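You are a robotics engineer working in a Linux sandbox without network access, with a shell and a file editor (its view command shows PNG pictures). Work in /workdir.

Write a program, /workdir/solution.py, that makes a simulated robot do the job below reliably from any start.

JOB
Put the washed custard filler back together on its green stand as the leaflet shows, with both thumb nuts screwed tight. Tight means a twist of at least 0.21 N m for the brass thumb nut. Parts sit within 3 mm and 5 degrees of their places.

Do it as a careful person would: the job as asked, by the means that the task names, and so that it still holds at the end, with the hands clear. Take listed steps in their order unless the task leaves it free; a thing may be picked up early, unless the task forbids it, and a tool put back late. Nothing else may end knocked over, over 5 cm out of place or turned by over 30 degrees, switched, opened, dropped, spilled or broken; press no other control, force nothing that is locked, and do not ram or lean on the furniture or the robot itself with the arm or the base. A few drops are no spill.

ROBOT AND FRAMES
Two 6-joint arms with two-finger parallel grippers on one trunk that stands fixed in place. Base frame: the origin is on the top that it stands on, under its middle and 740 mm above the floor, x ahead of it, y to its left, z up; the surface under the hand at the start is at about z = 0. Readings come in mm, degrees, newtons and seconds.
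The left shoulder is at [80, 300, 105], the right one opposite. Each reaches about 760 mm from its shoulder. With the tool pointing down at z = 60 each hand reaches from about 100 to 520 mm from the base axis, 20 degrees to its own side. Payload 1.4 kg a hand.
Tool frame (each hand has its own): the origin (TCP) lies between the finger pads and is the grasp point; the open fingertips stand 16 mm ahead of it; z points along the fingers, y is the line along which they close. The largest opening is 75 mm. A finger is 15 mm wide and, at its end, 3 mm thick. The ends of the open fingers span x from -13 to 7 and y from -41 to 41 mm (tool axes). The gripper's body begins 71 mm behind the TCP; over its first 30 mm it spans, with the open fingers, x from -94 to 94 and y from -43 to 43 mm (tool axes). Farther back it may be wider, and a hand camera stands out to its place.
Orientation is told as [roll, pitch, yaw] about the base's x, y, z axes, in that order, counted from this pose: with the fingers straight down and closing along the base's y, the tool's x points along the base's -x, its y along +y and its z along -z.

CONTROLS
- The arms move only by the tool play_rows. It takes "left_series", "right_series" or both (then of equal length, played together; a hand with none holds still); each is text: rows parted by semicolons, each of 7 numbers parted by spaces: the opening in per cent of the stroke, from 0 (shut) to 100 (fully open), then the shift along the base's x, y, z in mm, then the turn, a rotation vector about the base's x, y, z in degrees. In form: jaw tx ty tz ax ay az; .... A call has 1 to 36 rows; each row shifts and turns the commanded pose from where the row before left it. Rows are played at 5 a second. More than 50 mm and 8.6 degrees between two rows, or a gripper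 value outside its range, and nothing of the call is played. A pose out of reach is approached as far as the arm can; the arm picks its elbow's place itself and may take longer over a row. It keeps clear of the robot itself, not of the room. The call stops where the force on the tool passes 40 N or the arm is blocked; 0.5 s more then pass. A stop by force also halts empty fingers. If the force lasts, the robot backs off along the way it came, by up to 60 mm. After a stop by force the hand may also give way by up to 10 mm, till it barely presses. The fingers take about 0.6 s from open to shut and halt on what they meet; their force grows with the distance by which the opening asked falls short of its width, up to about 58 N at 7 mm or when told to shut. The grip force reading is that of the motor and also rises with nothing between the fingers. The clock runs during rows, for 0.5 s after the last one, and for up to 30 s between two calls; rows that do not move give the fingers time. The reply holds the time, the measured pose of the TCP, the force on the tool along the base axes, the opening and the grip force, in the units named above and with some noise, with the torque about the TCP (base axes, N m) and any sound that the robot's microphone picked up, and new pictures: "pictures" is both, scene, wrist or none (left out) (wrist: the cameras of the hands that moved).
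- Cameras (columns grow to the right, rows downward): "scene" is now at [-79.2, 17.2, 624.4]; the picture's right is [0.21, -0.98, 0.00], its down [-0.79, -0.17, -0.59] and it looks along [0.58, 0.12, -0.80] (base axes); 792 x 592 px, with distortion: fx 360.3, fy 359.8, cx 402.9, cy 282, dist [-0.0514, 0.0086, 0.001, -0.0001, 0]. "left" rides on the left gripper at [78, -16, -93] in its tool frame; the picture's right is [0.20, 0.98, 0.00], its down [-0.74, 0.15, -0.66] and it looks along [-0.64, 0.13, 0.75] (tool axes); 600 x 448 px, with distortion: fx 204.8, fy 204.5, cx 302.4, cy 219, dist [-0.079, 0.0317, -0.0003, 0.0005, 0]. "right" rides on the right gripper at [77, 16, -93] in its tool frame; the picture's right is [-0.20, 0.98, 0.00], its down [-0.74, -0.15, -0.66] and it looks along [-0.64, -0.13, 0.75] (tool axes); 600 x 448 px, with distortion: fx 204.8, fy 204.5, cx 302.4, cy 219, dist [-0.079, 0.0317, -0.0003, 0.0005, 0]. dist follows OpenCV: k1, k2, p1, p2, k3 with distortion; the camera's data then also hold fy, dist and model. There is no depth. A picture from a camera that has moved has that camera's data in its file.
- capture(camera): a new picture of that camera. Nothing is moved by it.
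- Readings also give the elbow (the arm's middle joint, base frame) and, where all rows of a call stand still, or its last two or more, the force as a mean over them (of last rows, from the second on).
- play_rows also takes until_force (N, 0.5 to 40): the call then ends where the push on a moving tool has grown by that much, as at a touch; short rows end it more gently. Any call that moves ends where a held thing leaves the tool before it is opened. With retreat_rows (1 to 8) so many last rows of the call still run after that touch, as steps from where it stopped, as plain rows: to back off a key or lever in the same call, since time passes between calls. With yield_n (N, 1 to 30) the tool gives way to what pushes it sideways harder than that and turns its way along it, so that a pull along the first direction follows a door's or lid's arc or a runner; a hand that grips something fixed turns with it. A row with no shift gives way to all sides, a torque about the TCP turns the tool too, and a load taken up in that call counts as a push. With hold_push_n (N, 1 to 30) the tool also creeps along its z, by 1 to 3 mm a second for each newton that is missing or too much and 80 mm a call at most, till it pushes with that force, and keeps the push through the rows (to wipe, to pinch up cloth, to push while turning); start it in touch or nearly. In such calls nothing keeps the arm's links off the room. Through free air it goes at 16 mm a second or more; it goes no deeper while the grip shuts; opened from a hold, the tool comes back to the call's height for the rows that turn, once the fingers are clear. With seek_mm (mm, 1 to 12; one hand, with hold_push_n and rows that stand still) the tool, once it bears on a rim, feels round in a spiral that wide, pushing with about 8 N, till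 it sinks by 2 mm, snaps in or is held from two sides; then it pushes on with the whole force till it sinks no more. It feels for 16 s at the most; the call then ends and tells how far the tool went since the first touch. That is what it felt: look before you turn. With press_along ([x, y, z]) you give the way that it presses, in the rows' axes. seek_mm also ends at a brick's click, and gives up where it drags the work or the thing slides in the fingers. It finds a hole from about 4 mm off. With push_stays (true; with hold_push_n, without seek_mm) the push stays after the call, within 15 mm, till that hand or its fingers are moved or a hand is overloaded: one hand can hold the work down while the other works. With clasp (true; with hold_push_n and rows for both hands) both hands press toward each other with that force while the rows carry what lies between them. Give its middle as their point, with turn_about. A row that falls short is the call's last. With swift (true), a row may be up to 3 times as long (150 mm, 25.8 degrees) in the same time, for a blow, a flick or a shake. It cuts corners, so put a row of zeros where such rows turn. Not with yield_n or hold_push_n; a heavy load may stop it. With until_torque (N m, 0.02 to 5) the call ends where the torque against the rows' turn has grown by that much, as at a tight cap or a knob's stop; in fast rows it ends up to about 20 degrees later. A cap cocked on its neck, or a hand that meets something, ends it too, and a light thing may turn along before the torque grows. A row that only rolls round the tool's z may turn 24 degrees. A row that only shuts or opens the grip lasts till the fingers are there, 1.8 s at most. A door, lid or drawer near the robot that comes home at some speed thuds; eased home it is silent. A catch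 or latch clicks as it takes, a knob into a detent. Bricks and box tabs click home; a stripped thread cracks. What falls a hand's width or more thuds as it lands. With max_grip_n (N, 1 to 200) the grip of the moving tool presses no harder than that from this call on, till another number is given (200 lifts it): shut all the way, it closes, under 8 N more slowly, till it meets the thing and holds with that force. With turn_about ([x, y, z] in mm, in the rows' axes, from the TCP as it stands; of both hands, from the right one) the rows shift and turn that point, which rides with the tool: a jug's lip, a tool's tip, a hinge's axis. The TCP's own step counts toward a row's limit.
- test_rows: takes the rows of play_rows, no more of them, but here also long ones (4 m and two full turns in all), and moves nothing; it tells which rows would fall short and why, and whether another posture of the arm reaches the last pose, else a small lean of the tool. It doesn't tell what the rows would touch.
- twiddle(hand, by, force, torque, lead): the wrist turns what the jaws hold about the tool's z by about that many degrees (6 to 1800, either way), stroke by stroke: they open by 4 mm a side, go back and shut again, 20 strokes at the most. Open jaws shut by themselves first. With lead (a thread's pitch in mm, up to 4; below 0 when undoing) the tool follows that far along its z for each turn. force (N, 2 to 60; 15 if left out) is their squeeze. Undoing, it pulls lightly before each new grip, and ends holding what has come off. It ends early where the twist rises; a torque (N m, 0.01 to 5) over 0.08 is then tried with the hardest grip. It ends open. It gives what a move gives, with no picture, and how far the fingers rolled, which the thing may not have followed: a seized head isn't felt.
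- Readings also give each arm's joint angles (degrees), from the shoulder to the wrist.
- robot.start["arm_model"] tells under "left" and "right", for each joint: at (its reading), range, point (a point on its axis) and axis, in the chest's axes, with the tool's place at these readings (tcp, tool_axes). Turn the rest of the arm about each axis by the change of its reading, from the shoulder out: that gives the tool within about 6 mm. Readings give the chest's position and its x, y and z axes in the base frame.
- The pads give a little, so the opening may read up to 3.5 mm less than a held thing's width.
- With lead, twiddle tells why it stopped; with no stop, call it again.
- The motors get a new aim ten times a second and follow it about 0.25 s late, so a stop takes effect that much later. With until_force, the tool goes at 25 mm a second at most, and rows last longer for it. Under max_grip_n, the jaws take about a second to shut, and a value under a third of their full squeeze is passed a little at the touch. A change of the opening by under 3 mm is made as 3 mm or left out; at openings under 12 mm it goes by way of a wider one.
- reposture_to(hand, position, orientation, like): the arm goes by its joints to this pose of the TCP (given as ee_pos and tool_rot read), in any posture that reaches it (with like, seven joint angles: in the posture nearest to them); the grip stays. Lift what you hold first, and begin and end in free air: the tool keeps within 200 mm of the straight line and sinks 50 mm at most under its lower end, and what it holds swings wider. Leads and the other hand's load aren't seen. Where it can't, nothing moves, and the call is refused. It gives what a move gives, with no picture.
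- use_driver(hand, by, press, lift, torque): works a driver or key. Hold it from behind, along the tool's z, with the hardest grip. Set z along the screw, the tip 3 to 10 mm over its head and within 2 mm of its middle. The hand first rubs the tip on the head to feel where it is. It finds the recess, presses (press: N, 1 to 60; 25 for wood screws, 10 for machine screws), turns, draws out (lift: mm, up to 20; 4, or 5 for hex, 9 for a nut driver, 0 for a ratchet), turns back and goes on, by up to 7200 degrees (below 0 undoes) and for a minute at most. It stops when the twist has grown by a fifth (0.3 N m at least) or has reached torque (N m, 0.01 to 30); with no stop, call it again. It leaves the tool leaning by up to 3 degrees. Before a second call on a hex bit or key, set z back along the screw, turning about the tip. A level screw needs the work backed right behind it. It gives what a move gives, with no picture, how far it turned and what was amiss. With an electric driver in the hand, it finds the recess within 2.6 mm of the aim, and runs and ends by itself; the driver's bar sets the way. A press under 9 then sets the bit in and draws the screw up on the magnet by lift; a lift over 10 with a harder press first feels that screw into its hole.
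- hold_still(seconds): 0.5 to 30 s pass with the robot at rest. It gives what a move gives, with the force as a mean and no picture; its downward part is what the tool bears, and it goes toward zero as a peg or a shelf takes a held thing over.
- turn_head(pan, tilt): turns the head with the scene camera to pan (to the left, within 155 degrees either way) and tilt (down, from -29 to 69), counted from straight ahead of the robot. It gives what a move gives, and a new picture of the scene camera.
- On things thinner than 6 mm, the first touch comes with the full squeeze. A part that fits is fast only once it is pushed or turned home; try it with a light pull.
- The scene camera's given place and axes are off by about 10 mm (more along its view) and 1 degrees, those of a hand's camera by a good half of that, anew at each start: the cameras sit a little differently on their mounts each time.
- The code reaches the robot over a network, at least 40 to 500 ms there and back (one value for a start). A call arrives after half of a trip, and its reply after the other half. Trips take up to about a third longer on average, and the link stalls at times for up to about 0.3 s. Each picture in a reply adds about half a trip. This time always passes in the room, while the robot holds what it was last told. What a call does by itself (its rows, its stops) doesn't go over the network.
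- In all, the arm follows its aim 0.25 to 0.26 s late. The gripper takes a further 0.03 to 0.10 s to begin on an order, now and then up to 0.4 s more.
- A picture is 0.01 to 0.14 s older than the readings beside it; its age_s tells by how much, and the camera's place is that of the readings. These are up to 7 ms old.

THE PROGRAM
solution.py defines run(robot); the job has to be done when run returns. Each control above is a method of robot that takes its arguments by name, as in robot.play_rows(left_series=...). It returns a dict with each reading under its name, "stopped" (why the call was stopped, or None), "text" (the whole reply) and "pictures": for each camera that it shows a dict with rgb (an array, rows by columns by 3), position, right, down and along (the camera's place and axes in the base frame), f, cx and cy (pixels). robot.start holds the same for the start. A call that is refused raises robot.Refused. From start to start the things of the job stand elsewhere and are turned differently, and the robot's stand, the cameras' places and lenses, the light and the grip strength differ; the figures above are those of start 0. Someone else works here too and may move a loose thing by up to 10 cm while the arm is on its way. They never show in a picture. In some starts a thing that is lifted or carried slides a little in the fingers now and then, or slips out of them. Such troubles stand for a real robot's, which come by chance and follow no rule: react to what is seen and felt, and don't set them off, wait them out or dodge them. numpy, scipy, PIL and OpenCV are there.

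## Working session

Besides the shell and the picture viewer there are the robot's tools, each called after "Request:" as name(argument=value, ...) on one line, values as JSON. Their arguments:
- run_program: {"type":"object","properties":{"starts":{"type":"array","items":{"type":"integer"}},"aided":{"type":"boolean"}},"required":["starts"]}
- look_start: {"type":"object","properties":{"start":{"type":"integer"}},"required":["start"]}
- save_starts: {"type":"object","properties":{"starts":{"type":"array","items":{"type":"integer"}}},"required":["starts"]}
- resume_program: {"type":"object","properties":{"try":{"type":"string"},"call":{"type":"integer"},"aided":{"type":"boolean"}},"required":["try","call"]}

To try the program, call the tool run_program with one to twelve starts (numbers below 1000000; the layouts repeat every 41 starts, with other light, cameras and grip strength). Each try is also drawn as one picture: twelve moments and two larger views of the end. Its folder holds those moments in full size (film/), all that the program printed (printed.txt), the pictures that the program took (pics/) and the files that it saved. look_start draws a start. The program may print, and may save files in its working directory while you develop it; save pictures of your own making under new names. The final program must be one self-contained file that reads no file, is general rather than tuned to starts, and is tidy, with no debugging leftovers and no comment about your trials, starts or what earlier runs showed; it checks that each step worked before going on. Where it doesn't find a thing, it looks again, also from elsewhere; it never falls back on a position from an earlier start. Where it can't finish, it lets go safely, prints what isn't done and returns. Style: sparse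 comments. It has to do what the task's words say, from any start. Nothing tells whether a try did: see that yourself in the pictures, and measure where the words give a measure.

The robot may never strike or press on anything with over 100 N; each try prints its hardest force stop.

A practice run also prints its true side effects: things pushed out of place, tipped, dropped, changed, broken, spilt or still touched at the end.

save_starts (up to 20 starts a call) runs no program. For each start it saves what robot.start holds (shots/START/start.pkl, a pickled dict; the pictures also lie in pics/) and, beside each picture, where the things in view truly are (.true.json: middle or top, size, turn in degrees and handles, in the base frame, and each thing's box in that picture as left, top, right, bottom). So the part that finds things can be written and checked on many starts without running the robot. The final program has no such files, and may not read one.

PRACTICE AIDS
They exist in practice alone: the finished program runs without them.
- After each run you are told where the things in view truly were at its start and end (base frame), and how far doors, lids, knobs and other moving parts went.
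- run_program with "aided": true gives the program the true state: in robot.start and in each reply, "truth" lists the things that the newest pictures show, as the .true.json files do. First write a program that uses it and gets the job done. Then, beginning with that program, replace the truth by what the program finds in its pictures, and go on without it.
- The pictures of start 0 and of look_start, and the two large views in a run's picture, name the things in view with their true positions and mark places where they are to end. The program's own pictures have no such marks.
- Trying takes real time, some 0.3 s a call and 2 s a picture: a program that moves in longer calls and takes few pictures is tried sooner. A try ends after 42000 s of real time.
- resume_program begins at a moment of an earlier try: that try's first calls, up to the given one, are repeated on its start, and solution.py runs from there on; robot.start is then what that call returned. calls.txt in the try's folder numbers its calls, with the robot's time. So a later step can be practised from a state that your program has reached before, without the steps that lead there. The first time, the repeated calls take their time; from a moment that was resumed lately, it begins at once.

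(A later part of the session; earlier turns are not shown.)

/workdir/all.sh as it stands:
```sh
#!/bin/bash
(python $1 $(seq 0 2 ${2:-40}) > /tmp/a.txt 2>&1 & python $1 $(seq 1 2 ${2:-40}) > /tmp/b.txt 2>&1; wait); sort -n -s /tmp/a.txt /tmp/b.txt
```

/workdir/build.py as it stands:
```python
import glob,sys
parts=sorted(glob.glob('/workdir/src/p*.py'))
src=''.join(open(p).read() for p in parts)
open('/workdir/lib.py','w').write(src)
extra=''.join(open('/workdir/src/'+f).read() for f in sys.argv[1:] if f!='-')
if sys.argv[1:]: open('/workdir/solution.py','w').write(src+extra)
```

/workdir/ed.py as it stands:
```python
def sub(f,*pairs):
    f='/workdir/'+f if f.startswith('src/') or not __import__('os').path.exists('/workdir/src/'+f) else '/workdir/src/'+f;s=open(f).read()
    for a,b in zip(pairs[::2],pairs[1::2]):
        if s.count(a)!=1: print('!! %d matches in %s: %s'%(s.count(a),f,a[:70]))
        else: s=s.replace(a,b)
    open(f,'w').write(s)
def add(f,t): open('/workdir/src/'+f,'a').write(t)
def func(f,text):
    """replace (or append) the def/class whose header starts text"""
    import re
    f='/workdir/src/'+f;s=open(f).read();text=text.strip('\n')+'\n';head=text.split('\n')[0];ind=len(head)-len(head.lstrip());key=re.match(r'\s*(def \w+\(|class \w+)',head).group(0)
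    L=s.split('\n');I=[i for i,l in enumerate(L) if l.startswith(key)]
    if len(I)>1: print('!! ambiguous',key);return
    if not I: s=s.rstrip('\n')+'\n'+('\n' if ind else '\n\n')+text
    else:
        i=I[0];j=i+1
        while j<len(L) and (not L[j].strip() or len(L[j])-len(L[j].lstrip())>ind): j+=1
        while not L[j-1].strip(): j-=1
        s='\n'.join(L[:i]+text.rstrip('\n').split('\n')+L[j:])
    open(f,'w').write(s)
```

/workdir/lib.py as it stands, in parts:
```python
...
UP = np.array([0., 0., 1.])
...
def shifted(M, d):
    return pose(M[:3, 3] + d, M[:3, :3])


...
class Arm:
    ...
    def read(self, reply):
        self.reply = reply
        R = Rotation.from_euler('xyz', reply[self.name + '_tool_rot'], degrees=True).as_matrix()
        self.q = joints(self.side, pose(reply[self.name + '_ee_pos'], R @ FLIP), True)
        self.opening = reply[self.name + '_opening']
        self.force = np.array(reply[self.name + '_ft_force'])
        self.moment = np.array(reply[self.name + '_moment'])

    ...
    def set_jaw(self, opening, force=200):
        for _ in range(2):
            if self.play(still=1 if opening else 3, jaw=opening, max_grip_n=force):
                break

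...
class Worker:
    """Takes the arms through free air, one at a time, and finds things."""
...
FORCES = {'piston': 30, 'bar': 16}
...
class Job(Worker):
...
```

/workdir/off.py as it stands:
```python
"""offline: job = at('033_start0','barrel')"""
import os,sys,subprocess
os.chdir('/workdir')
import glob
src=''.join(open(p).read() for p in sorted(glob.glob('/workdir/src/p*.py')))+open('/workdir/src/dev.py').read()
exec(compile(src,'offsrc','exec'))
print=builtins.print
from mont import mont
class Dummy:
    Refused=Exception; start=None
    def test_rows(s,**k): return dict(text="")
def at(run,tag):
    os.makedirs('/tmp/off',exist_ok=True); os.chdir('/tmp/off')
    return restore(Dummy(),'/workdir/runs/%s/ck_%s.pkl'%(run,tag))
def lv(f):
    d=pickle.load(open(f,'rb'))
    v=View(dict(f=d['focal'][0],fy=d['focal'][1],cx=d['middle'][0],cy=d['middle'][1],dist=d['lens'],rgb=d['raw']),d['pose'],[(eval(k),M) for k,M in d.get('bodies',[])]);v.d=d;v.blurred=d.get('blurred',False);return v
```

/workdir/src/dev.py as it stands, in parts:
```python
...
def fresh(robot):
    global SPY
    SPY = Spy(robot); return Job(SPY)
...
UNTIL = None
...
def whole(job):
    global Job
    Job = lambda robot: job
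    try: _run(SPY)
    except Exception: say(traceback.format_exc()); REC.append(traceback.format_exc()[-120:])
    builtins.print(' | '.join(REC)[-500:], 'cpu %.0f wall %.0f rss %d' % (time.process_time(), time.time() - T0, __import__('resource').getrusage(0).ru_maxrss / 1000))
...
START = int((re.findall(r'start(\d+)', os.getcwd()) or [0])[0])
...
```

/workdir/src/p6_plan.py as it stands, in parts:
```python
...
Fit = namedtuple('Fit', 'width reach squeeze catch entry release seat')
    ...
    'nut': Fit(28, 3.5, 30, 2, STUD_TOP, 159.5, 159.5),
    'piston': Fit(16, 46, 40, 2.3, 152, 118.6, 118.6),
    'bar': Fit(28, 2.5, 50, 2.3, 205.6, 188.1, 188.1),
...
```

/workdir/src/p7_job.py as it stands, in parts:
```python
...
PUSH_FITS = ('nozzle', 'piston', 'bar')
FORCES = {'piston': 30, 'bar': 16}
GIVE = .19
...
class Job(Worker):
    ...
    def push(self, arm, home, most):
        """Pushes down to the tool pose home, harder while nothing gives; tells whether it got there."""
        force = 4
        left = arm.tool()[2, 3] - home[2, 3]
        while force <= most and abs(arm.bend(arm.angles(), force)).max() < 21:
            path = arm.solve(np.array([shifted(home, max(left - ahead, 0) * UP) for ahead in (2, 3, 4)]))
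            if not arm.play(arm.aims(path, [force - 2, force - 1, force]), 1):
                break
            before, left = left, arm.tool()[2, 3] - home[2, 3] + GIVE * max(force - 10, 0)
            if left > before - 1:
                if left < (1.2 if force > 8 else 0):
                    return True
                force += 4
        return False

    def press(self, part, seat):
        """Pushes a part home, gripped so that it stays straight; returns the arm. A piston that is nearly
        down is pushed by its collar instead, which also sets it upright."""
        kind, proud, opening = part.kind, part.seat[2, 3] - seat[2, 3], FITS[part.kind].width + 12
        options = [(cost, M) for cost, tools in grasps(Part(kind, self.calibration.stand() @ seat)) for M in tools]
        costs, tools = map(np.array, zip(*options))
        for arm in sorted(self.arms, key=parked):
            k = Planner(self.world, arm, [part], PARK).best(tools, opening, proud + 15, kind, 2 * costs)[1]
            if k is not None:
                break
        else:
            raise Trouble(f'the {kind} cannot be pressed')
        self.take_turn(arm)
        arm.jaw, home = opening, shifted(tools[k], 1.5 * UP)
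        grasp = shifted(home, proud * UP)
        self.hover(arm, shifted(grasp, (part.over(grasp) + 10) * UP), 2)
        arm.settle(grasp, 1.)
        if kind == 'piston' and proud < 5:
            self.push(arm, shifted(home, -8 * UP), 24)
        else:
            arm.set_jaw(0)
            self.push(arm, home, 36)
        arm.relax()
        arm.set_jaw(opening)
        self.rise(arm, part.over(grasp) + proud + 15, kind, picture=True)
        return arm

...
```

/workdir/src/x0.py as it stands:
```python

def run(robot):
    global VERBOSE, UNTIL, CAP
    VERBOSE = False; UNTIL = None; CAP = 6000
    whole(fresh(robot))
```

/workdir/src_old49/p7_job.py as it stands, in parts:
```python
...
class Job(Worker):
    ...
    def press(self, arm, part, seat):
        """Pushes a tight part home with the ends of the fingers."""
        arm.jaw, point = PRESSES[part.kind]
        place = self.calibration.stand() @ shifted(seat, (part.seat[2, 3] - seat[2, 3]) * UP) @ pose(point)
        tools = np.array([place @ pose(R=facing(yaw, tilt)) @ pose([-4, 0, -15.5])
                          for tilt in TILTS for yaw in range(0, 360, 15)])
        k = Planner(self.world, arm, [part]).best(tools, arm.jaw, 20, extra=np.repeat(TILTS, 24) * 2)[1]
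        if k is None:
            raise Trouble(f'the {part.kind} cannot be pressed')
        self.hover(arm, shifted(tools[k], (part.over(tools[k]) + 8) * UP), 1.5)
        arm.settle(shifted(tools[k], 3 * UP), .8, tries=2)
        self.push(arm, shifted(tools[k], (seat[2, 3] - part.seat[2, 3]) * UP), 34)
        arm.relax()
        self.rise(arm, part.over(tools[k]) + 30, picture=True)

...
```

Request:
resume_program(try="071_start422", call=570, aided=true)

```text
start 422: the program ran to its end; ended at 1427 s after 7 calls; force stops 0; side effects: filler piston0 is still touched; picture: runs/078_start422/film.png
truly, at the start (base frame, mm): custard filler stand middle [349.0, 192.0, 84.0], turned -94.0 degrees; white nozzle middle [239.0, 449.0, 26.0], turned -95.0 degrees; white nozzle middle [191.0, 308.0, 26.0], turned 146.0 degrees; white nozzle middle [183.0, 113.0, 26.0], turned 99.0 degrees; blue gasket middle [305.0, -110.0, 18.0], turned -90.0 degrees; red valve middle [295.0, 570.0, 42.0], turned -90.0 degrees; red valve middle [295.0, 500.0, 42.0], turned -90.0 degrees; red valve middle [295.0, 430.0, 42.0], turned -90.0 degrees; amber barrel middle [86.0, 520.0, 31.0], turned 71.0 degrees; amber barrel middle [401.0, 436.0, 31.0], turned -168.0 degrees; amber barrel middle [556.0, 459.0, 31.0], turned -97.0 degrees; clamp plate middle [395.0, -110.0, 19.0], turned -90.0 degrees; wooden push bar middle [536.0, -156.0, 17.0], turned -55.0 degrees; black piston middle [239.0, 234.0, 44.0], turned 54.0 degrees; black piston middle [452.0, 69.0, 44.0], turned 6.0 degrees; black piston middle [545.0, 283.0, 44.0], turned 39.0 degrees
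truly, at the end (base frame, mm): custard filler stand middle [349.0, 192.0, 84.0], turned -94.0 degrees; blue gasket middle [349.0, 191.0, 82.0], turned -94.0 degrees; amber barrel middle [348.0, 191.0, 115.0], turned -37.0 degrees; amber barrel middle [353.0, 267.0, 115.0], turned 145.0 degrees; amber barrel middle [343.0, 116.0, 115.0], turned -160.0 degrees; clamp plate middle [349.0, 192.0, 149.0], turned -94.0 degrees; wooden push bar middle [536.0, -156.0, 17.0], turned -55.0 degrees; black piston middle [347.0, 192.0, 162.0], turned 27.0 degrees; black piston middle [353.0, 267.0, 162.0], turned -27.0 degrees; black piston middle [343.0, 117.0, 163.0], turned 7.0 degrees; brass thumb nut middle [341.0, 70.0, 160.0], turned -104.0 degrees; brass thumb nut middle [356.0, 313.0, 160.0], turned -60.0 degrees; leaflet middle [689.0, 200.0, 133.0], turned -90.0 degrees
[ 0.01 -0.03  0.08 -0.04  0.    0.01] push3:6@[ -0.4   0.9 138.6][[348.0, 192.0, 184.0, 1]]
 pad [ 0.3  0.6 54.1] up 9.4 step:16@[ 11.    2.4 113. ][[347.0, 192.0, 162.0, 0]]
 114.2 [('piston', 343.0, 117.0, 163.0, 0), ('piston', 347.0, 192.0, 162.0, 0), ('piston', 353.0, 267.0, 162.0, 0)]
```

```bash
cd /workdir && cat > /tmp/e.py <<'E'
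from ed import *
sub('p6_plan.py',"'piston': Fit(16, 46, 40,","'piston': Fit(16, 53, 40,")
sub('p7_job.py',"FORCES = {'piston': 30, 'bar': 16}","FORCES = {'piston': 20, 'bar': 16}")
sub('p7_job.py',"shifted(tools[k], 1.5 * UP)","shifted(tools[k], 3 * UP)")
sub('p7_job.py',"self.push(arm, shifted(home, -8 * UP), 24)","self.push(arm, shifted(home, -16.5 * UP), 24)")
sub('p7_job.py',"""            arm.set_jaw(0)
            self.push(arm, home, 36)""","""            arm.set_jaw(0, 45)
            self.push(arm, home, 36)""")
sub('p7_job.py','''"""Pushes down to the tool pose home, harder while nothing gives; tells whether it got there."""''','''"""Pushes down to the tool pose home, harder while nothing gives; tells whether it got there.
        If the part shoots home, it slips in the fingers, which limits the blow."""''')
E
./py /tmp/e.py; python build.py dev.py x0.py && python lint.py | tail -1; ONLY=piston timeout 500 ./all.sh dry.py 2>&1 | cut -c1-100 | tr '\n' ';'; cat dry.py
```

```text
long lines 0
0 c1  2s;1 c1  2s;2 c1  2s;3 c1  2s;4 c1  2s;5 c1  3s;6 c1  2s;7 c1  3s;8 c1  3s;9 c1  2s;10 c1  2s;11 c1  2s;12 c1  2s;13 c1  2s;14 c1  3s;15 c1  2s;16 c1  3s;17 c1  3s;18 c1  2s;19 c1  2s;20 c1  2s;21 c1  2s;22 c1  2s;23 c1  2s;24 c1  2s;25 c1  2s;26 c1  2s;27 c1  1s;28 c1  2s;29 c1  2s;30 c1  2s;31 c1  3s;32 c1  2s;33 c1  3s;34 c1  2s;35 c1  2s;36 c1  2s;37 c1  2s;38 c1  2s;39 c1  2s;40 c1  2s;"""dry.py starts...: kinematic dry run with stubbed vision (env C = calibration seed)"""
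import os,sys,glob
os.chdir('/workdir')
exec(open('/workdir/off.py').read().replace("print=builtins.print","pr=builtins.print"))
exec(open('/workdir/sim.py').read().replace('from off import *','').replace('import off','').replace('off.VERBOSE=False;',''))
VERBOSE=False
OUT=[]
def say(*a): pass
def print(*a): OUT.append('!'+' '.join(map(str,a))[:60])
def snap(*a,**k): pass
keep=checkpoint=snap
CALS=pickle.load(open('/workdir/cals.pkl','rb'))
def stub():
    Arm.SAG=Arm.SAG*0;Arm.FRICTION=Arm.FRICTION*0;Arm.bend=lambda s,q,push=0:np.zeros(6);Arm.lag=lambda s,q:(np.zeros(6),np.zeros(6))
    def play(s,aims=(),still=0,jaw=None,picture=False,**o):
        SPY.calls+=1
        if jaw is not None: s.jaw=jaw
        if s.jaw: s.opening=s.jaw
        elif not s.held:
            P=apply(s.tool(),PAD);JOB.world.bodies();p=min((p for p in JOB.world.parts if p.kind in FITS),key=lambda p:p.shape.gap(apply(inverse(p.pose),P[None]))[0]+.01*length(p.middle()-P)+3*p.home*(p.kind!='nut'))
            s.opening=width(p.kind,inverse(s.tool())@p.pose)-1.5
        A=np.array([s.aim,*aims])
        if not np.isfinite(A).all(): raise Trouble('a move is out of reach')
        s.aim=s.q=A[-1].clip(Q_MIN,Q_MAX);s.sent=forward(s.side,s.q);s.reply=dict(stopped=None);s.moment=np.array([0,0,.6*TIGHT])
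        return True
    Arm.play=play
    Worker.look=lambda s,arm:None;Job.sight=lambda *a:None;World.review=World.scan=lambda *a:None
    Job.on_seat=lambda s,arm,part,seat:5. if part.kind=='nozzle' and seat[1,3]==0 and not part.__dict__.setdefault('n',[]) and not part.n.append(1) else 0.
    Worker.examine=lambda s,p:setattr(p,'seen_from',200)
    Worker.seek=lambda s,enough,most=None:enough()
    _t=Screwer.tighten
    def t(s):
        global TIGHT
        TIGHT=1
        try: return _t(s)
        finally: TIGHT=0
    Screwer.tighten=t
    def rd(s,lowest):
        s.grip(25);P=s.arc(0,s.sweep,12);s.arm.play(P);st=s.arm.stretched(np.array([s.at(a) for a in range(0,s.sweep+1,10)])).any()
        if s.sweep<120 or st: OUT.append('screw:%s%d%s q%.0f'%(s.arm.name[0].upper(),s.sweep,'S'*int(st),P[:,2].min()))
        s.nut.seat=pose([0,s.nut.seat[1,3],CLAMPED])
    Screwer.run_down=rd
    _e=Job.enter
    def e(s,arm,seat):
        r=_e(s,arm,seat);k=arm.held.kind;st=bool(arm.stretched(arm.tool()));q=arm.angles();h=holdinfo(Part(k,arm.grip),pose())
        if st or k in STRIPS and (q[2]<62 or h[:2]=='53') or ALL and k in STRIPS: OUT.append('%s:%s%s q%.0f(%s)'%(k[:3],arm.name[0].upper(),'S'*st,q[2],h))
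        return r
    Job.enter=e
    _r=Job.reach_for
    def r(s,arm,part,g):
        h=_r(s,arm,part,g)
        if arm.stretched(arm.tool()): OUT.append('pickS-'+part.kind[:3])
        return h
    Job.reach_for=r
    _p=Job.put_down
    def p(s,arm,c):
        part=arm.held;_p(s,arm,c);OUT.append('%s>%s%s'%(part.kind[:3],arm.name[0],part.pose[:3,3].round().astype(int).tolist()))
    Job.put_down=p
TIGHT=0;ALL=int(os.environ.get('ALL',0))
def make(s,c):
    global JOB
    JOB=job=world(s);w=job.world;g=np.random.default_rng(1000*c+s)
    if c:
        x=CALS[g.integers(len(CALS))][:60].copy()*g.choice([-1,1])
        for side in (1,-1):
            for k in (0,4): b=job.calibration.block(side,k);job.calibration.x[b]=x[b]
    for a in job.arms: a.q=PARK-job.calibration.error(a.side,0);a.aim=a.q.copy();a.sent=forward(a.side,a.q);a.reply=dict(stopped=None)
    w.ready=1;return job
_stubbed=[]
def dry(s,c):
    job=make(s,c);w=job.world
    if not _stubbed: _stubbed.append(stub())
    OUT.clear();t=time.time()
    try:
        for kind in STEPS:
            for y in STEPS[kind][:KINDS[kind][0]-w.count(kind)]:
                p=Part(kind,pose());p.seat=pose([0,y,FITS[kind].seat]);p.home=True;w.parts.append(p)
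            if ONLY_ and kind not in ONLY_:
                for p,y in zip([p for p in w.parts if p.kind==kind and not p.home],job.free(kind)): p.seat=pose([0,y,FITS[kind].seat if kind!='nut' else CLAMPED]);p.home=True
                continue
            job.fill(kind)
        job.withdraw()
    except Trouble as e: OUT.append('FAIL '+kind)
    o=[]
    for x in OUT:
        if o and o[-1][0]==x: o[-1][1]+=1
        else: o.append([x,1])
    pr(s,'c%d'%c,' '.join(x+('*%d'%n if n>1 else '') for x,n in o)[:400].replace(', ',','),'%.0fs'%(time.time()-t),flush=True)
ONLY_=os.environ.get('ONLY','').split()
R.Refused=type('Refused',(Exception,),{})
if __name__=='__main__':
    for s in map(int,sys.argv[1:]):
        for c in map(int,os.environ.get('C','1').split()): dry(s,c)
```

```bash
cd /workdir && C="2 3 4 5" ONLY=piston timeout 550 ./all.sh dry.py 2>&1 | grep -v -E 'c[0-9]+  [0-9]+s' | cut -c1-160; echo done
```

```text
done
```

```bash
cd /workdir && cat src/p5_world.py
```

```text
# ---------------------------------------------------------------- what is where

# Kind: how many, height of its foot, height and size of its coloured patch, least edge and colour match.
KINDS = {
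    'gasket': (1, 16, 20, (52, 272), .6, .5), 'plate': (1, 16, 22, (52, 272), .52, .4),
    'rack': (1, 0, 40, (111, 200), .5, .5), 'bar': (1, 3, 15, (28, 200), .5, .35),
    'valve': (3, 24, 55, (18, 18), .33, .3), 'piston': (3, 0, 25, (44, 44), .48, .45),
    'barrel': (3, 0, 31, (48, 48), .5, .5), 'nut': (2, 0, 12, (28, 28), .7, .4),
    'nozzle': (3, 0, 51, (32, 32), .52, .35),
}
STRIPS = ('gasket', 'plate', 'bar')
# How far each kind is tipped over in the ways that it can come to rest.
ATTITUDES = {'gasket': (0,), 'plate': (0,), 'rack': (0,), 'bar': (0, 90, 45, -45), 'valve': (84, 180),
             'piston': (0, 80, 112), 'barrel': (0, 90), 'nut': (0, 90, 180), 'nozzle': (0, 78, 180)}
LEVELS = (0, 8, 16, 46, 84, 152)
RACK_TO_FRIDGE = 295
# What a match counts for when the part is not where and how such parts are put out to dry.
UNUSUAL = {'nozzle': 1, 'valve': .65, 'barrel': .85, 'piston': .9, 'nut': .95, 'bar': .95, 'gasket': .98,
           'plate': .93, 'rack': .5}


def lying(kind, tilt, axis=1):
    """The pose of a part that rests on z = 0, tipped so far, with its middle over the origin."""
    shape, R = SHAPES[kind], about(axis, tilt)
    return pose([*-(R @ shape.centre)[:2], -(shape.corners @ R[2]).min()], R)


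def leeway(kind, M, sigma, askew=False):
    """The covariance of a resting part's pose, given that of its place."""
    if kind in STRIPS or kind == 'rack':
        axes = np.kron(np.eye(2), about(2, heading(M[:3, 1]) - 90))
        roll, pitch = (10, 4) if askew else {'bar': (8, 2), 'rack': (.4, .4)}.get(kind, (1.5, 1))
        return axes @ spread(sigma, sigma, 3 + 4 * askew, pitch, roll, max(sigma / 3, 1.5)) @ axes.T
    if askew:
        return spread(sigma, sigma, 4, 10, 10, 10)
    if abs(M[2, 2]) > .9:
        return spread(sigma, sigma, 1, .4, .4, .1)
    return spread(sigma, sigma, 1, 3, 3, 3 + sigma)


def either_end_up(view, kind, M):
    """The better fit of a standing part and of the same on its head. A nut's top always fits more crisply."""
    shape, options = SHAPES[kind], [M]
    for _ in range(2):
        other = options[-1] @ pose(2 * shape.centre, FLIP)
        other[2, 3] += max(-1 - apply(other, shape.corners)[:, 2].min(), 0)
        options.append(locate([view], shape, other, leeway(kind, other, 4), count=200))
    return max(options, key=lambda N: quality([view], shape, N)[0] + (.08 if kind == 'nut' else -.02) * (N[2, 2] < 0))


class Part:
    def __init__(self, kind, M, match=0.):
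        self.kind, self.shape, self.pose, self.match = kind, SHAPES[kind], M, match
        self.seat = self.arm = self.origin = None
        self.home = self.doubted = self.cornered = self.strayed = self.awkward = False
        self.seen_from, self.failed, self.former = np.inf, [], M

    def middle(self):
        return apply(self.pose, self.shape.centre)

    def loose(self):
        return self.seat is None and self.arm is None and not self.doubted

    def on_table(self, view):
        """False if the part is at the table's height but the table is not seen around it."""
        around = ring(self.shape.radius + 12, 0)[:, :3] + self.middle() * [1, 1, 0]
        around = around[view.shows(around)]
        if self.middle()[2] > 50 or len(around) < 6:
            return True
        return sample(view.tint('pale', 1), view.project(around[None])).mean() > .5

    def over(self, tool):
        """How far the part stands above the finger ends."""
        return apply(self.pose, self.shape.corners)[:, 2].max() - apply(tool, [0, 0, 16])[2]


class Obstacles:
    """Bodies (shape, pose) or (shape, pose, extra room to be left)."""

    def __init__(self, bodies):
        self.shapes = [body[0] for body in bodies]
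        self.local = np.array([inverse(body[1]) for body in bodies])
        self.pads = np.array([sum(body[2:]) for body in bodies])
        self.low, self.high = (np.array([getattr(s, end) for s in self.shapes]) for end in ('low', 'high'))

    def gap(self, bodies, enough=30., floor=True):
        """The least distance of the bodies from these obstacles and from the table."""
        least = enough
        for shape, M in bodies:
            if floor:
                least = min(least, apply(M, shape.corners)[:, 2].min())
            c = (self.local @ M @ np.r_[shape.centre, 1])[:, :3]
            for k in np.flatnonzero(length(c - c.clip(self.low, self.high)) - shape.radius < max(least, 0) + self.pads):
                X, reach = apply(self.local[k] @ M, shape.surface()), max(least, 0) + self.pads[k]
                X = X[((X > self.low[k] - reach) & (X < self.high[k] + reach)).all(1)]
                if len(X):
                    least = min(least, self.shapes[k].gap(X).min() - self.pads[k])
        return least

    def room(self, point):
        return self.gap([(DOT, pose(point))], 150, False)


class World:
    def __init__(self, robot):
        self.robot, self.calibration = robot, Calibration()
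        self.arms = [Arm(robot, name, self.calibration) for name in SIDES]
        self.parts, self.fixtures, self.ghosts = [], {}, []
        self.has_stand, self.reference, self.bound = False, STAND, 470.
        self.unsettled = False

    def bodies(self, skip=(), stand=True):
        """Everything known but the arms' moving links."""
        M = self.calibration.stand()
        for part in self.parts:
            if part.arm:
                part.pose = part.arm.tool() @ part.arm.grip
            elif part.seat is not None:
                part.pose = M @ part.seat
        feet = [(shape, pose([60, 300 * side, 0])) for shape in (PEDESTAL, FOOT) for side in SIDES.values()]
        parts = [(part.shape, part.pose) for part in self.parts if part not in skip]
        return [*feet, *self.fixtures.values(), *[(STAND, M)] * (stand and self.has_stand), *parts]

    def obstacles(self, arm, skip, other_at, guard):
        """What an arm has to keep off, with room for the guard that keeps the robot clear of itself."""
        other = self.arms[arm is self.arms[0]].bodies(other_at)
        things = [(shape, M, guard * (shape in (PEDESTAL, FOOT))) for shape, M in self.bodies([arm.held, *skip])]
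        return [*things, *((*body, guard + 15) for body in other), (MAST, pose(), .7 * guard), self.wall()]

    def wall(self):
        return WALL, pose([300, self.bound, 0])

    def keep_bound(self):
        """The arms stay within a hand's width of where things are known to lie, and off the fridge."""
        edge = max(apply(part.pose, part.shape.corners)[:, 1].max() for part in self.parts)
        fridge = [part.middle()[1] + RACK_TO_FRIDGE for part in self.parts if part.kind == 'rack']
        self.bound = max(self.bound, min([edge + 55, *fridge]))

    def scene_view(self, picture):
        given = pose(picture['position'], Rotation.from_matrix(
            np.transpose([picture[axis] for axis in ('right', 'down', 'along')])).as_matrix())
        view = View(picture, given)
        view.eye = lambda x: given @ nudge(pose(), x[Calibration.SCENE])
        view.own, view.blurred = [body for arm in self.arms for body in arm.bodies()], True
        return view

    def wrist_view(self, arm):
        view = View(arm.picture(), pose())
        view.eye, view.blurred = arm.eye(), False
        view.pose = view.eye(self.calibration.x)
        view.mounted = [shape for shape, _ in arm.hand(pose(), arm.opening)[:2]]
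        view.side, view.own = arm.side, self.arms[arm is self.arms[0]].bodies()
        return view

    def prepare(self, view, skip=(), stand=True):
        view.pose = view.eye(self.calibration.x)
        view.bodies = view.own + self.bodies([*skip, *(part for part in self.parts if part.doubted)], stand)
        if not view.blurred:
            tool = view.pose @ inverse(self.calibration.mount(view.side))
            view.bodies += [(shape, tool) for shape in view.mounted]
        return view

    def gauge_gripper(self, arm):
        known = self.calibration
        return known.measure(View(arm.picture(), pose()), gripper_edges(arm.side, arm.opening),
                             lambda x: known.mount(arm.side, x), lambda x: pose())

    def gauge(self, view):
        """Learns from the stand, if it is in sight; where it is not as expected, it may have been shifted."""
        known, plates = self.calibration, [part for part in self.parts if part.kind == 'plate' and part.home]
        self.reference = PLATED_STAND if plates else STAND
        share = visible_edges(self.prepare(view, plates, stand=False), self.reference, known.stand())[2]
        for shift, needed, least in (0, .18, .4), (5, .35, .6), (35, .45, .65):
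            if share > needed:
                before = known.P.copy()
                known.loosen(shift, shift / 3)
                if known.measure(view, self.reference, view.eye, known.stand, least):
                    return True
                known.P = before
        return False

    def find_stand(self, view):
        self.prepare(view, stand=False)
        for x, y, yaw in patches(view, 'green', 8, (70, 280))[:3]:
            M = locate([view], STAND, pose([x, y, 0], about(2, yaw)), spread(15, 20, 6, .5, .5, 4), count=800)
            if min(quality([view], STAND, M)[:2]) > .45:
                known = self.calibration
                known.origin, known.x[known.STAND] = pose([*M[:2, 3], 0], about(2, heading(M[:3, 0]))), 0
                known.loosen(30, 6)
                self.has_stand = True
                return self.gauge(view)
        return False

    def find_leaflet(self, view):
        shape, found = LEAFLET, []
        self.fixtures.pop('leaflet', None)
        self.prepare(view)
        for x, y in product(range(450, 700, 50), range(-300, 400, 60)):
            M = search([view], shape, pose([x, y, 0]), spread(20, 25, 1, .3, .3, 2), 150, 3)
            edge, _, share = quality([view], shape, M)
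            found.append((edge * min(share, .7), len(found), M))
        score, _, M = max(found)
        if score > .25:
            self.fixtures['leaflet'] = shape, locate([view], shape, M, spread(5, 5, 1, .3, .3, 1))
        return score > .25

    def find_rails(self, views):
        """Finds the rails on which the plate lies at first."""
        for plate in self.parts:
            if plate.kind == 'plate' and not plate.strayed:
                views = [self.prepare(view) for view in views]
                starts = [pose([*plate.pose[:2, 3], 0], about(2, heading(plate.pose[:3, 0]) + yaw)) for yaw in (0, 180)]
                found = [locate(views, RAILS, M, spread(s, s, .5, .2, .2, s / 8)) for M in starts for s in (5, 15)]
                M = max(found, key=lambda option: sum(quality(views, RAILS, option)[:2]))
                if sum(quality(views, RAILS, M)[:2]) > .4:
                    self.fixtures['rails'] = RAILS, M

    def count(self, kind):
        return sum(part.kind == kind and not part.doubted for part in self.parts)

    def missing(self):
        return [kind for kind, (count, *_) in KINDS.items() if self.count(kind) < count]

    def match(self, view, kind, M, expected=False):
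        """How well a part of this kind at M fits the picture; below 1 it is not there."""
        edge, colour, share = quality([view], SHAPES[kind], M)
        plain = min(edge / .85, colour / .12)
        edge, colour = edge / (KINDS[kind][4] - .09 * (kind == 'nut' and lean(M) > 30)), colour / KINDS[kind][5]
        if kind == 'nozzle':
            return (edge + .25 * (min(colour, 1.2) - .5)) * min(1, share / .55)
        return max(min(edge, (edge + colour) / 2, 1.3 * colour), .8 * edge * expected, plain) * min(1, share / .45)

    def guesses(self, view, sought, X, yaw, things):
        """Groups of poses in which a part could rest on the ray through X, each with how odd it is:
        as put out to dry, resting otherwise, or askew against something."""
        kind, shape, eye = sought.kind, sought.shape, view.pose[:3, 3]

        def spot(z):
            return eye + (X - eye) * (z - eye[2]) / (X[2] - eye[2])

        def placed(rest, level, point=shape.centre):
            rest = shifted(rest, apply(rest, point) * [-1, -1, 0])
            x, y, _ = spot(level + apply(rest, point)[2])
            if level and not things.room([x, y, level - 3]) < 0 < things.room([x, y, level + 6]):
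                return []
            yaws = range(0, 360, 30) if abs(rest[2, 2]) < .99 and kind not in STRIPS else [yaw]
            return [pose([x, y, level], about(2, way)) @ rest for way in yaws]

        if kind != 'valve' or things.room([*X[:2], 25]) < 5 or not self.count('rack'):
            yield 0, [pose([*X[:2], KINDS[kind][1]], about(2, yaw))]
        heads = {'nozzle': [45 * UP], 'piston': [shape.painted.centre]}.get(kind, [])
        for tilt, level, point in product(ATTITUDES[kind], LEVELS, [shape.centre, *heads]):
            if tilt or abs(level - KINDS[kind][1]) > 4:
                yield 1, placed(lying(kind, tilt), level, point)
        for level in LEVELS * sought.strayed:
            if things.room(spot(level + 15)) < shape.radius:
                tilts = (-20, -12, -5, 5, 12, 20) if kind in STRIPS else range(0, 180, 30)
                yield 2, [M for tilt in tilts for M in placed(lying(kind, tilt, kind not in STRIPS), level)]

    def explain(self, view, sought, X, yaw):
        """The pose of the sought part that best fits a patch of its colour at X, as a new part."""
        kind, shape, size = sought.kind, sought.shape, KINDS[sought.kind][3][1]
        things = Obstacles(self.bodies([sought, *(part for part in self.parts if part.doubted)]))
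        best = Part(kind, pose())
        for odd, group in self.guesses(view, sought, X, yaw, things):
            rough = [search([view], shape, M, leeway(kind, M, 8 + size / 30, odd > 1), 60 + size, 2) for M in group]
            for M in sorted(rough, key=lambda M: merit(view, shape, M, 1))[-3:]:
                if kind in STRIPS:
                    M = slid(view, shape, fit([view], shape, M, M, leeway(kind, M, 4, odd > 1))[0])
                part = Part(kind, locate([view], shape, M, leeway(kind, M, 4, odd > 1), count=150, rounds=3))
                part.match = self.match(view, kind, part.pose) * (UNUSUAL[kind] * part.on_table(view) if odd else 1)
                if odd > 1:
                    part.match *= (.8 if kind == 'nozzle' else .92) * (things.gap([(shape, part.pose)], 6, False) < 5)
                usual = .15 * (not sought.strayed)
                best = max(best, part, key=lambda p: p.match + usual * (p.match > 1 and lean(p.pose) < 20))
            if best.match > 1.25 and kind not in STRIPS and not sought.strayed:
                break
        return best

    def candidates(self, view, kind):
        sought = next((part for part in self.parts if part.kind == kind and part.doubted), Part(kind, pose()))
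        height, size = KINDS[kind][2:4]
        found = patches(view, sought.shape.colour, height, size)
        spots = np.c_[found[:, :2], np.full(len(found), height)]
        shown = np.any([view.shows(spots + corner, view.own) for corner in box((-9, 9), (-9, 9), [0])], 0)
        shown &= view.shows(spots, view.bodies[len(view.own):])
        chosen = np.arange(len(found))[:3] if size[1] > 60 else np.flatnonzero(shown)[:8]
        if sought.strayed and size[1] < 60:
            screens = [body for body in view.bodies if body[0].colour in (None, sought.shape.colour)]
            chosen = [*chosen, *np.flatnonzero(view.shows(spots, screens) & ~shown)[:3]]
        return [self.explain(view, sought, spots[k], found[k, 2]) for k in chosen]

    def discover(self, view, kind):
        new = []
        for part in sorted(self.candidates(self.prepare(view), kind), key=lambda part: -part.match):
            skip = [p for p in self.parts if p.doubted or (p.kind, kind) == ('rack', 'valve')]
            known, middle = Obstacles([(MAST, pose(), 15), *self.bodies(skip)]), part.middle()
            plain = kind in STRIPS and part.match > 1.5
            alone = known.gap([(part.shape, part.pose)], 0, False) > -10 and (plain or known.room(middle) > 4)
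            ghosts = sum(k == kind and length(X - middle) < 25 for k, X in self.ghosts)
            ghosts += kind == 'nozzle' and view.blurred and any(p.kind == kind for p in skip)
            double = new and not view.shows(middle[None], new)[0]
            if part.match > 1 + .15 * ghosts and self.count(kind) < KINDS[kind][0] and alone and not double:
                self.adopt(part)
                new.append((part.shape, part.pose))

    def adopt(self, part):
        doubted = [p for p in self.parts if p.kind == part.kind and p.doubted]
        if doubted:
            old = min(doubted, key=lambda p: length(p.middle() - part.middle()))
            part.failed, part.former, part.strayed = old.failed, old.pose, True
            self.parts.remove(old)
        self.parts.append(part)
        self.keep_bound()

    def doubt(self, part):
        """Marks a part as missing; its last place stays an obstacle till it is found."""
        if part.pose[2, 3] > 40:
            part.pose = pose([*part.pose[:2, 3], 0], part.pose[:3, :3])
        part.doubted = part.strayed = self.unsettled = True
        part.seat, part.home = None, False

    def reject(self, part):
        """Doubts a part, and asks for a better match before one is believed to be there again."""
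        self.ghosts.append((part.kind, part.middle()))
        self.doubt(part)

    def scan(self, view):
        for kind in self.missing():
            self.discover(view, kind)
            if kind == 'plate' and 'rails' not in self.fixtures:
                self.find_rails([view])

    def refine(self, view, part, sigma, least=0):
        """Looks for a loose part near where it was seen; tells whether it is there."""
        self.prepare(view, [p for p in self.parts if p is part or (p.kind, part.kind) == ('valve', 'rack')])
        M = locate([view], part.shape, part.pose, leeway(part.kind, part.pose, sigma), count=40 * sigma + 100)
        if sigma > 7 and (part.kind in STRIPS or part.strayed or lean(M) > 30 or sigma > 12):
            other = self.explain(view, part, part.middle(), heading(part.pose[:3, 1]) - 90).pose
            lead = -.1 if part.strayed and sigma > 8 else .05
            if merit(view, part.shape, other) > merit(view, part.shape, M) + lead:
                M = other
        if part.kind in STRIPS:
            M = aligned(view, part.shape, M)
        if part.kind in ('nut', 'nozzle') and abs(M[2, 2]) > .9 and length(M[:3, 3] - view.pose[:3, 3]) < 260:
            M = either_end_up(view, part.kind, M)
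        match = self.match(view, part.kind, M, True)
        twins = [p.pose for p in self.parts if p.kind == part.kind and p is not part and not p.doubted]
        there = match > max(least, .62 if length(M[:3, 3] - part.pose[:3, 3]) < 2.5 else .9)
        there &= all(length((M - N)[:3, 3]) > 10 for N in twins)
        if there:
            part.pose, part.match = M, match
        return there

    def bears_out(self, view, part, sigma, least=0):
        """Makes sure of a part, unless it is hidden in this view; rejects it if it is not there."""
        if self.in_sight(view, part) > .4 and not any(self.refine(view, part, s, least) for s in (sigma, 14)):
            self.reject(part)
        return not part.doubted

    def in_sight(self, view, part):
        return visible_edges(self.prepare(view, [part]), part.shape, part.pose)[2]

    def review(self, view):
        """Improves the loose parts that a hand's picture shows well, and misses those that are plainly gone."""
        for part in self.parts:
            distance = length(part.middle() - view.pose[:3, 3])
            if part.loose() and distance < min(330, max(part.seen_from + 30, 260)):
                if self.in_sight(view, part) > .6:
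                    if self.refine(view, part, 6):
                        part.seen_from = distance
                    elif distance < 260 and part.kind != 'rack' and not self.refine(view, part, 14):
                        self.doubt(part)

    def weigh(self, view, arm):
        """Measures how the held part sits in the fingers; tells whether it was seen there."""
        part, tool = arm.held, view.pose @ inverse(self.calibration.mount(arm.side))
        self.prepare(view, [part])
        expected = tool @ arm.taken
        lever = np.eye(6)
        lever[:3, 3:] = np.radians(np.cross(np.eye(3), expected[:3, 3] - apply(tool, PAD)).T)
        lever = lever @ np.kron(np.eye(2), tool[:3, :3])
        snug, slack = (lever @ spread(*s) @ lever.T for s in ((1.2, .4, 1, 1, 2.5, 1), (5, .6, 5, 1.5, 10, 1.5)))
        M = fit([view], part.shape, tool @ arm.grip, expected, snug, (3, 2, 2))[0]
        near = quality([view], part.shape, M)[0]
        for swivel, lead in (0, .06), (-25, .15), (25, .15):
            if swivel and (near > .5 or part.kind in STRIPS):
                break
            start = tool @ pose(PAD, about(1, swivel)) @ pose(-PAD) @ arm.grip
            N = locate([view], part.shape, start, slack, count=600, rounds=5)
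            far = quality([view], part.shape, N)[0]
            if far * min(1, extent(view, part.shape, N) / (.95 * extent(view, part.shape, M) + 1e-6)) > near + lead:
                M, near, arm.taken = N, far, inverse(tool) @ N
        if part.kind in STRIPS and (N := aligned(view, part.shape, M)) is not M:
            M, arm.taken = N, inverse(tool) @ N
        if near > .3:
            arm.grip = inverse(tool) @ M
        return near > .3

    def seated(self, view, part, seat, proud):
        """Where the part is in the stand's frame, if it is seen on its seat or up to so far above it."""
        self.prepare(view, [part])
        stand, shape, found = self.calibration.stand(), part.shape, [(0, 0, None)]
        cov = spread(.5, .5, 2, .7, .7, .3)
        for height in np.arange(0, proud + 1, 4.):
            start = stand @ shifted(seat, height * UP)
            near = fit([view], shape, start, start, cov)[0]
            for M in near, locate([view], shape, start, 2 * cov, count=150, rounds=3):
                edge, colour, _ = quality([view], shape, M)
                M = inverse(stand) @ M
                like = edge > .55 if shape.colour in ('white', 'steel') else edge > .4 and colour > .2
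                if like and M[2, 3] > seat[2, 3] - 3:
                    found.append((edge + .6 * colour - abs(M[2, 3] - seat[2, 3]).clip(0, 3) / 100, len(found), M))
        return max(found)[2]
```

```bash
cd /workdir && python - <<'E'
s=open('dry.py').read()
s=s.replace("    Worker.examine=","""    if os.environ.get('PROUD'):
        Job.on_seat=lambda s,arm,part,seat:part.__dict__.setdefault('n',[0,0,3.5,21.] if part.kind=='piston' else [0,0,0,8.] if part.kind=='bar' else [0,0,0,20.] if part.kind=='nozzle' else [0]*30).pop()
    Worker.examine=""")
open('dry.py','w').write(s)
E
PROUD=1 C="1 2" ONLY="piston" timeout 570 ./all.sh dry.py 2>&1 | grep -v -E 'c[0-9]+  [0-9]+s' | cut -c1-200; echo done
```

```text
done
```

```bash
cd /workdir && cat > src/x0.py <<'E'

def run(robot):
    global VERBOSE, UNTIL, CAP
    VERBOSE = False; UNTIL = None; CAP = 7000
    if START % 3 == 0: FORCES['piston'] = 4
    whole(fresh(robot))
E
python build.py dev.py x0.py && python lint.py | tail -1
```

```text
long lines 0
```

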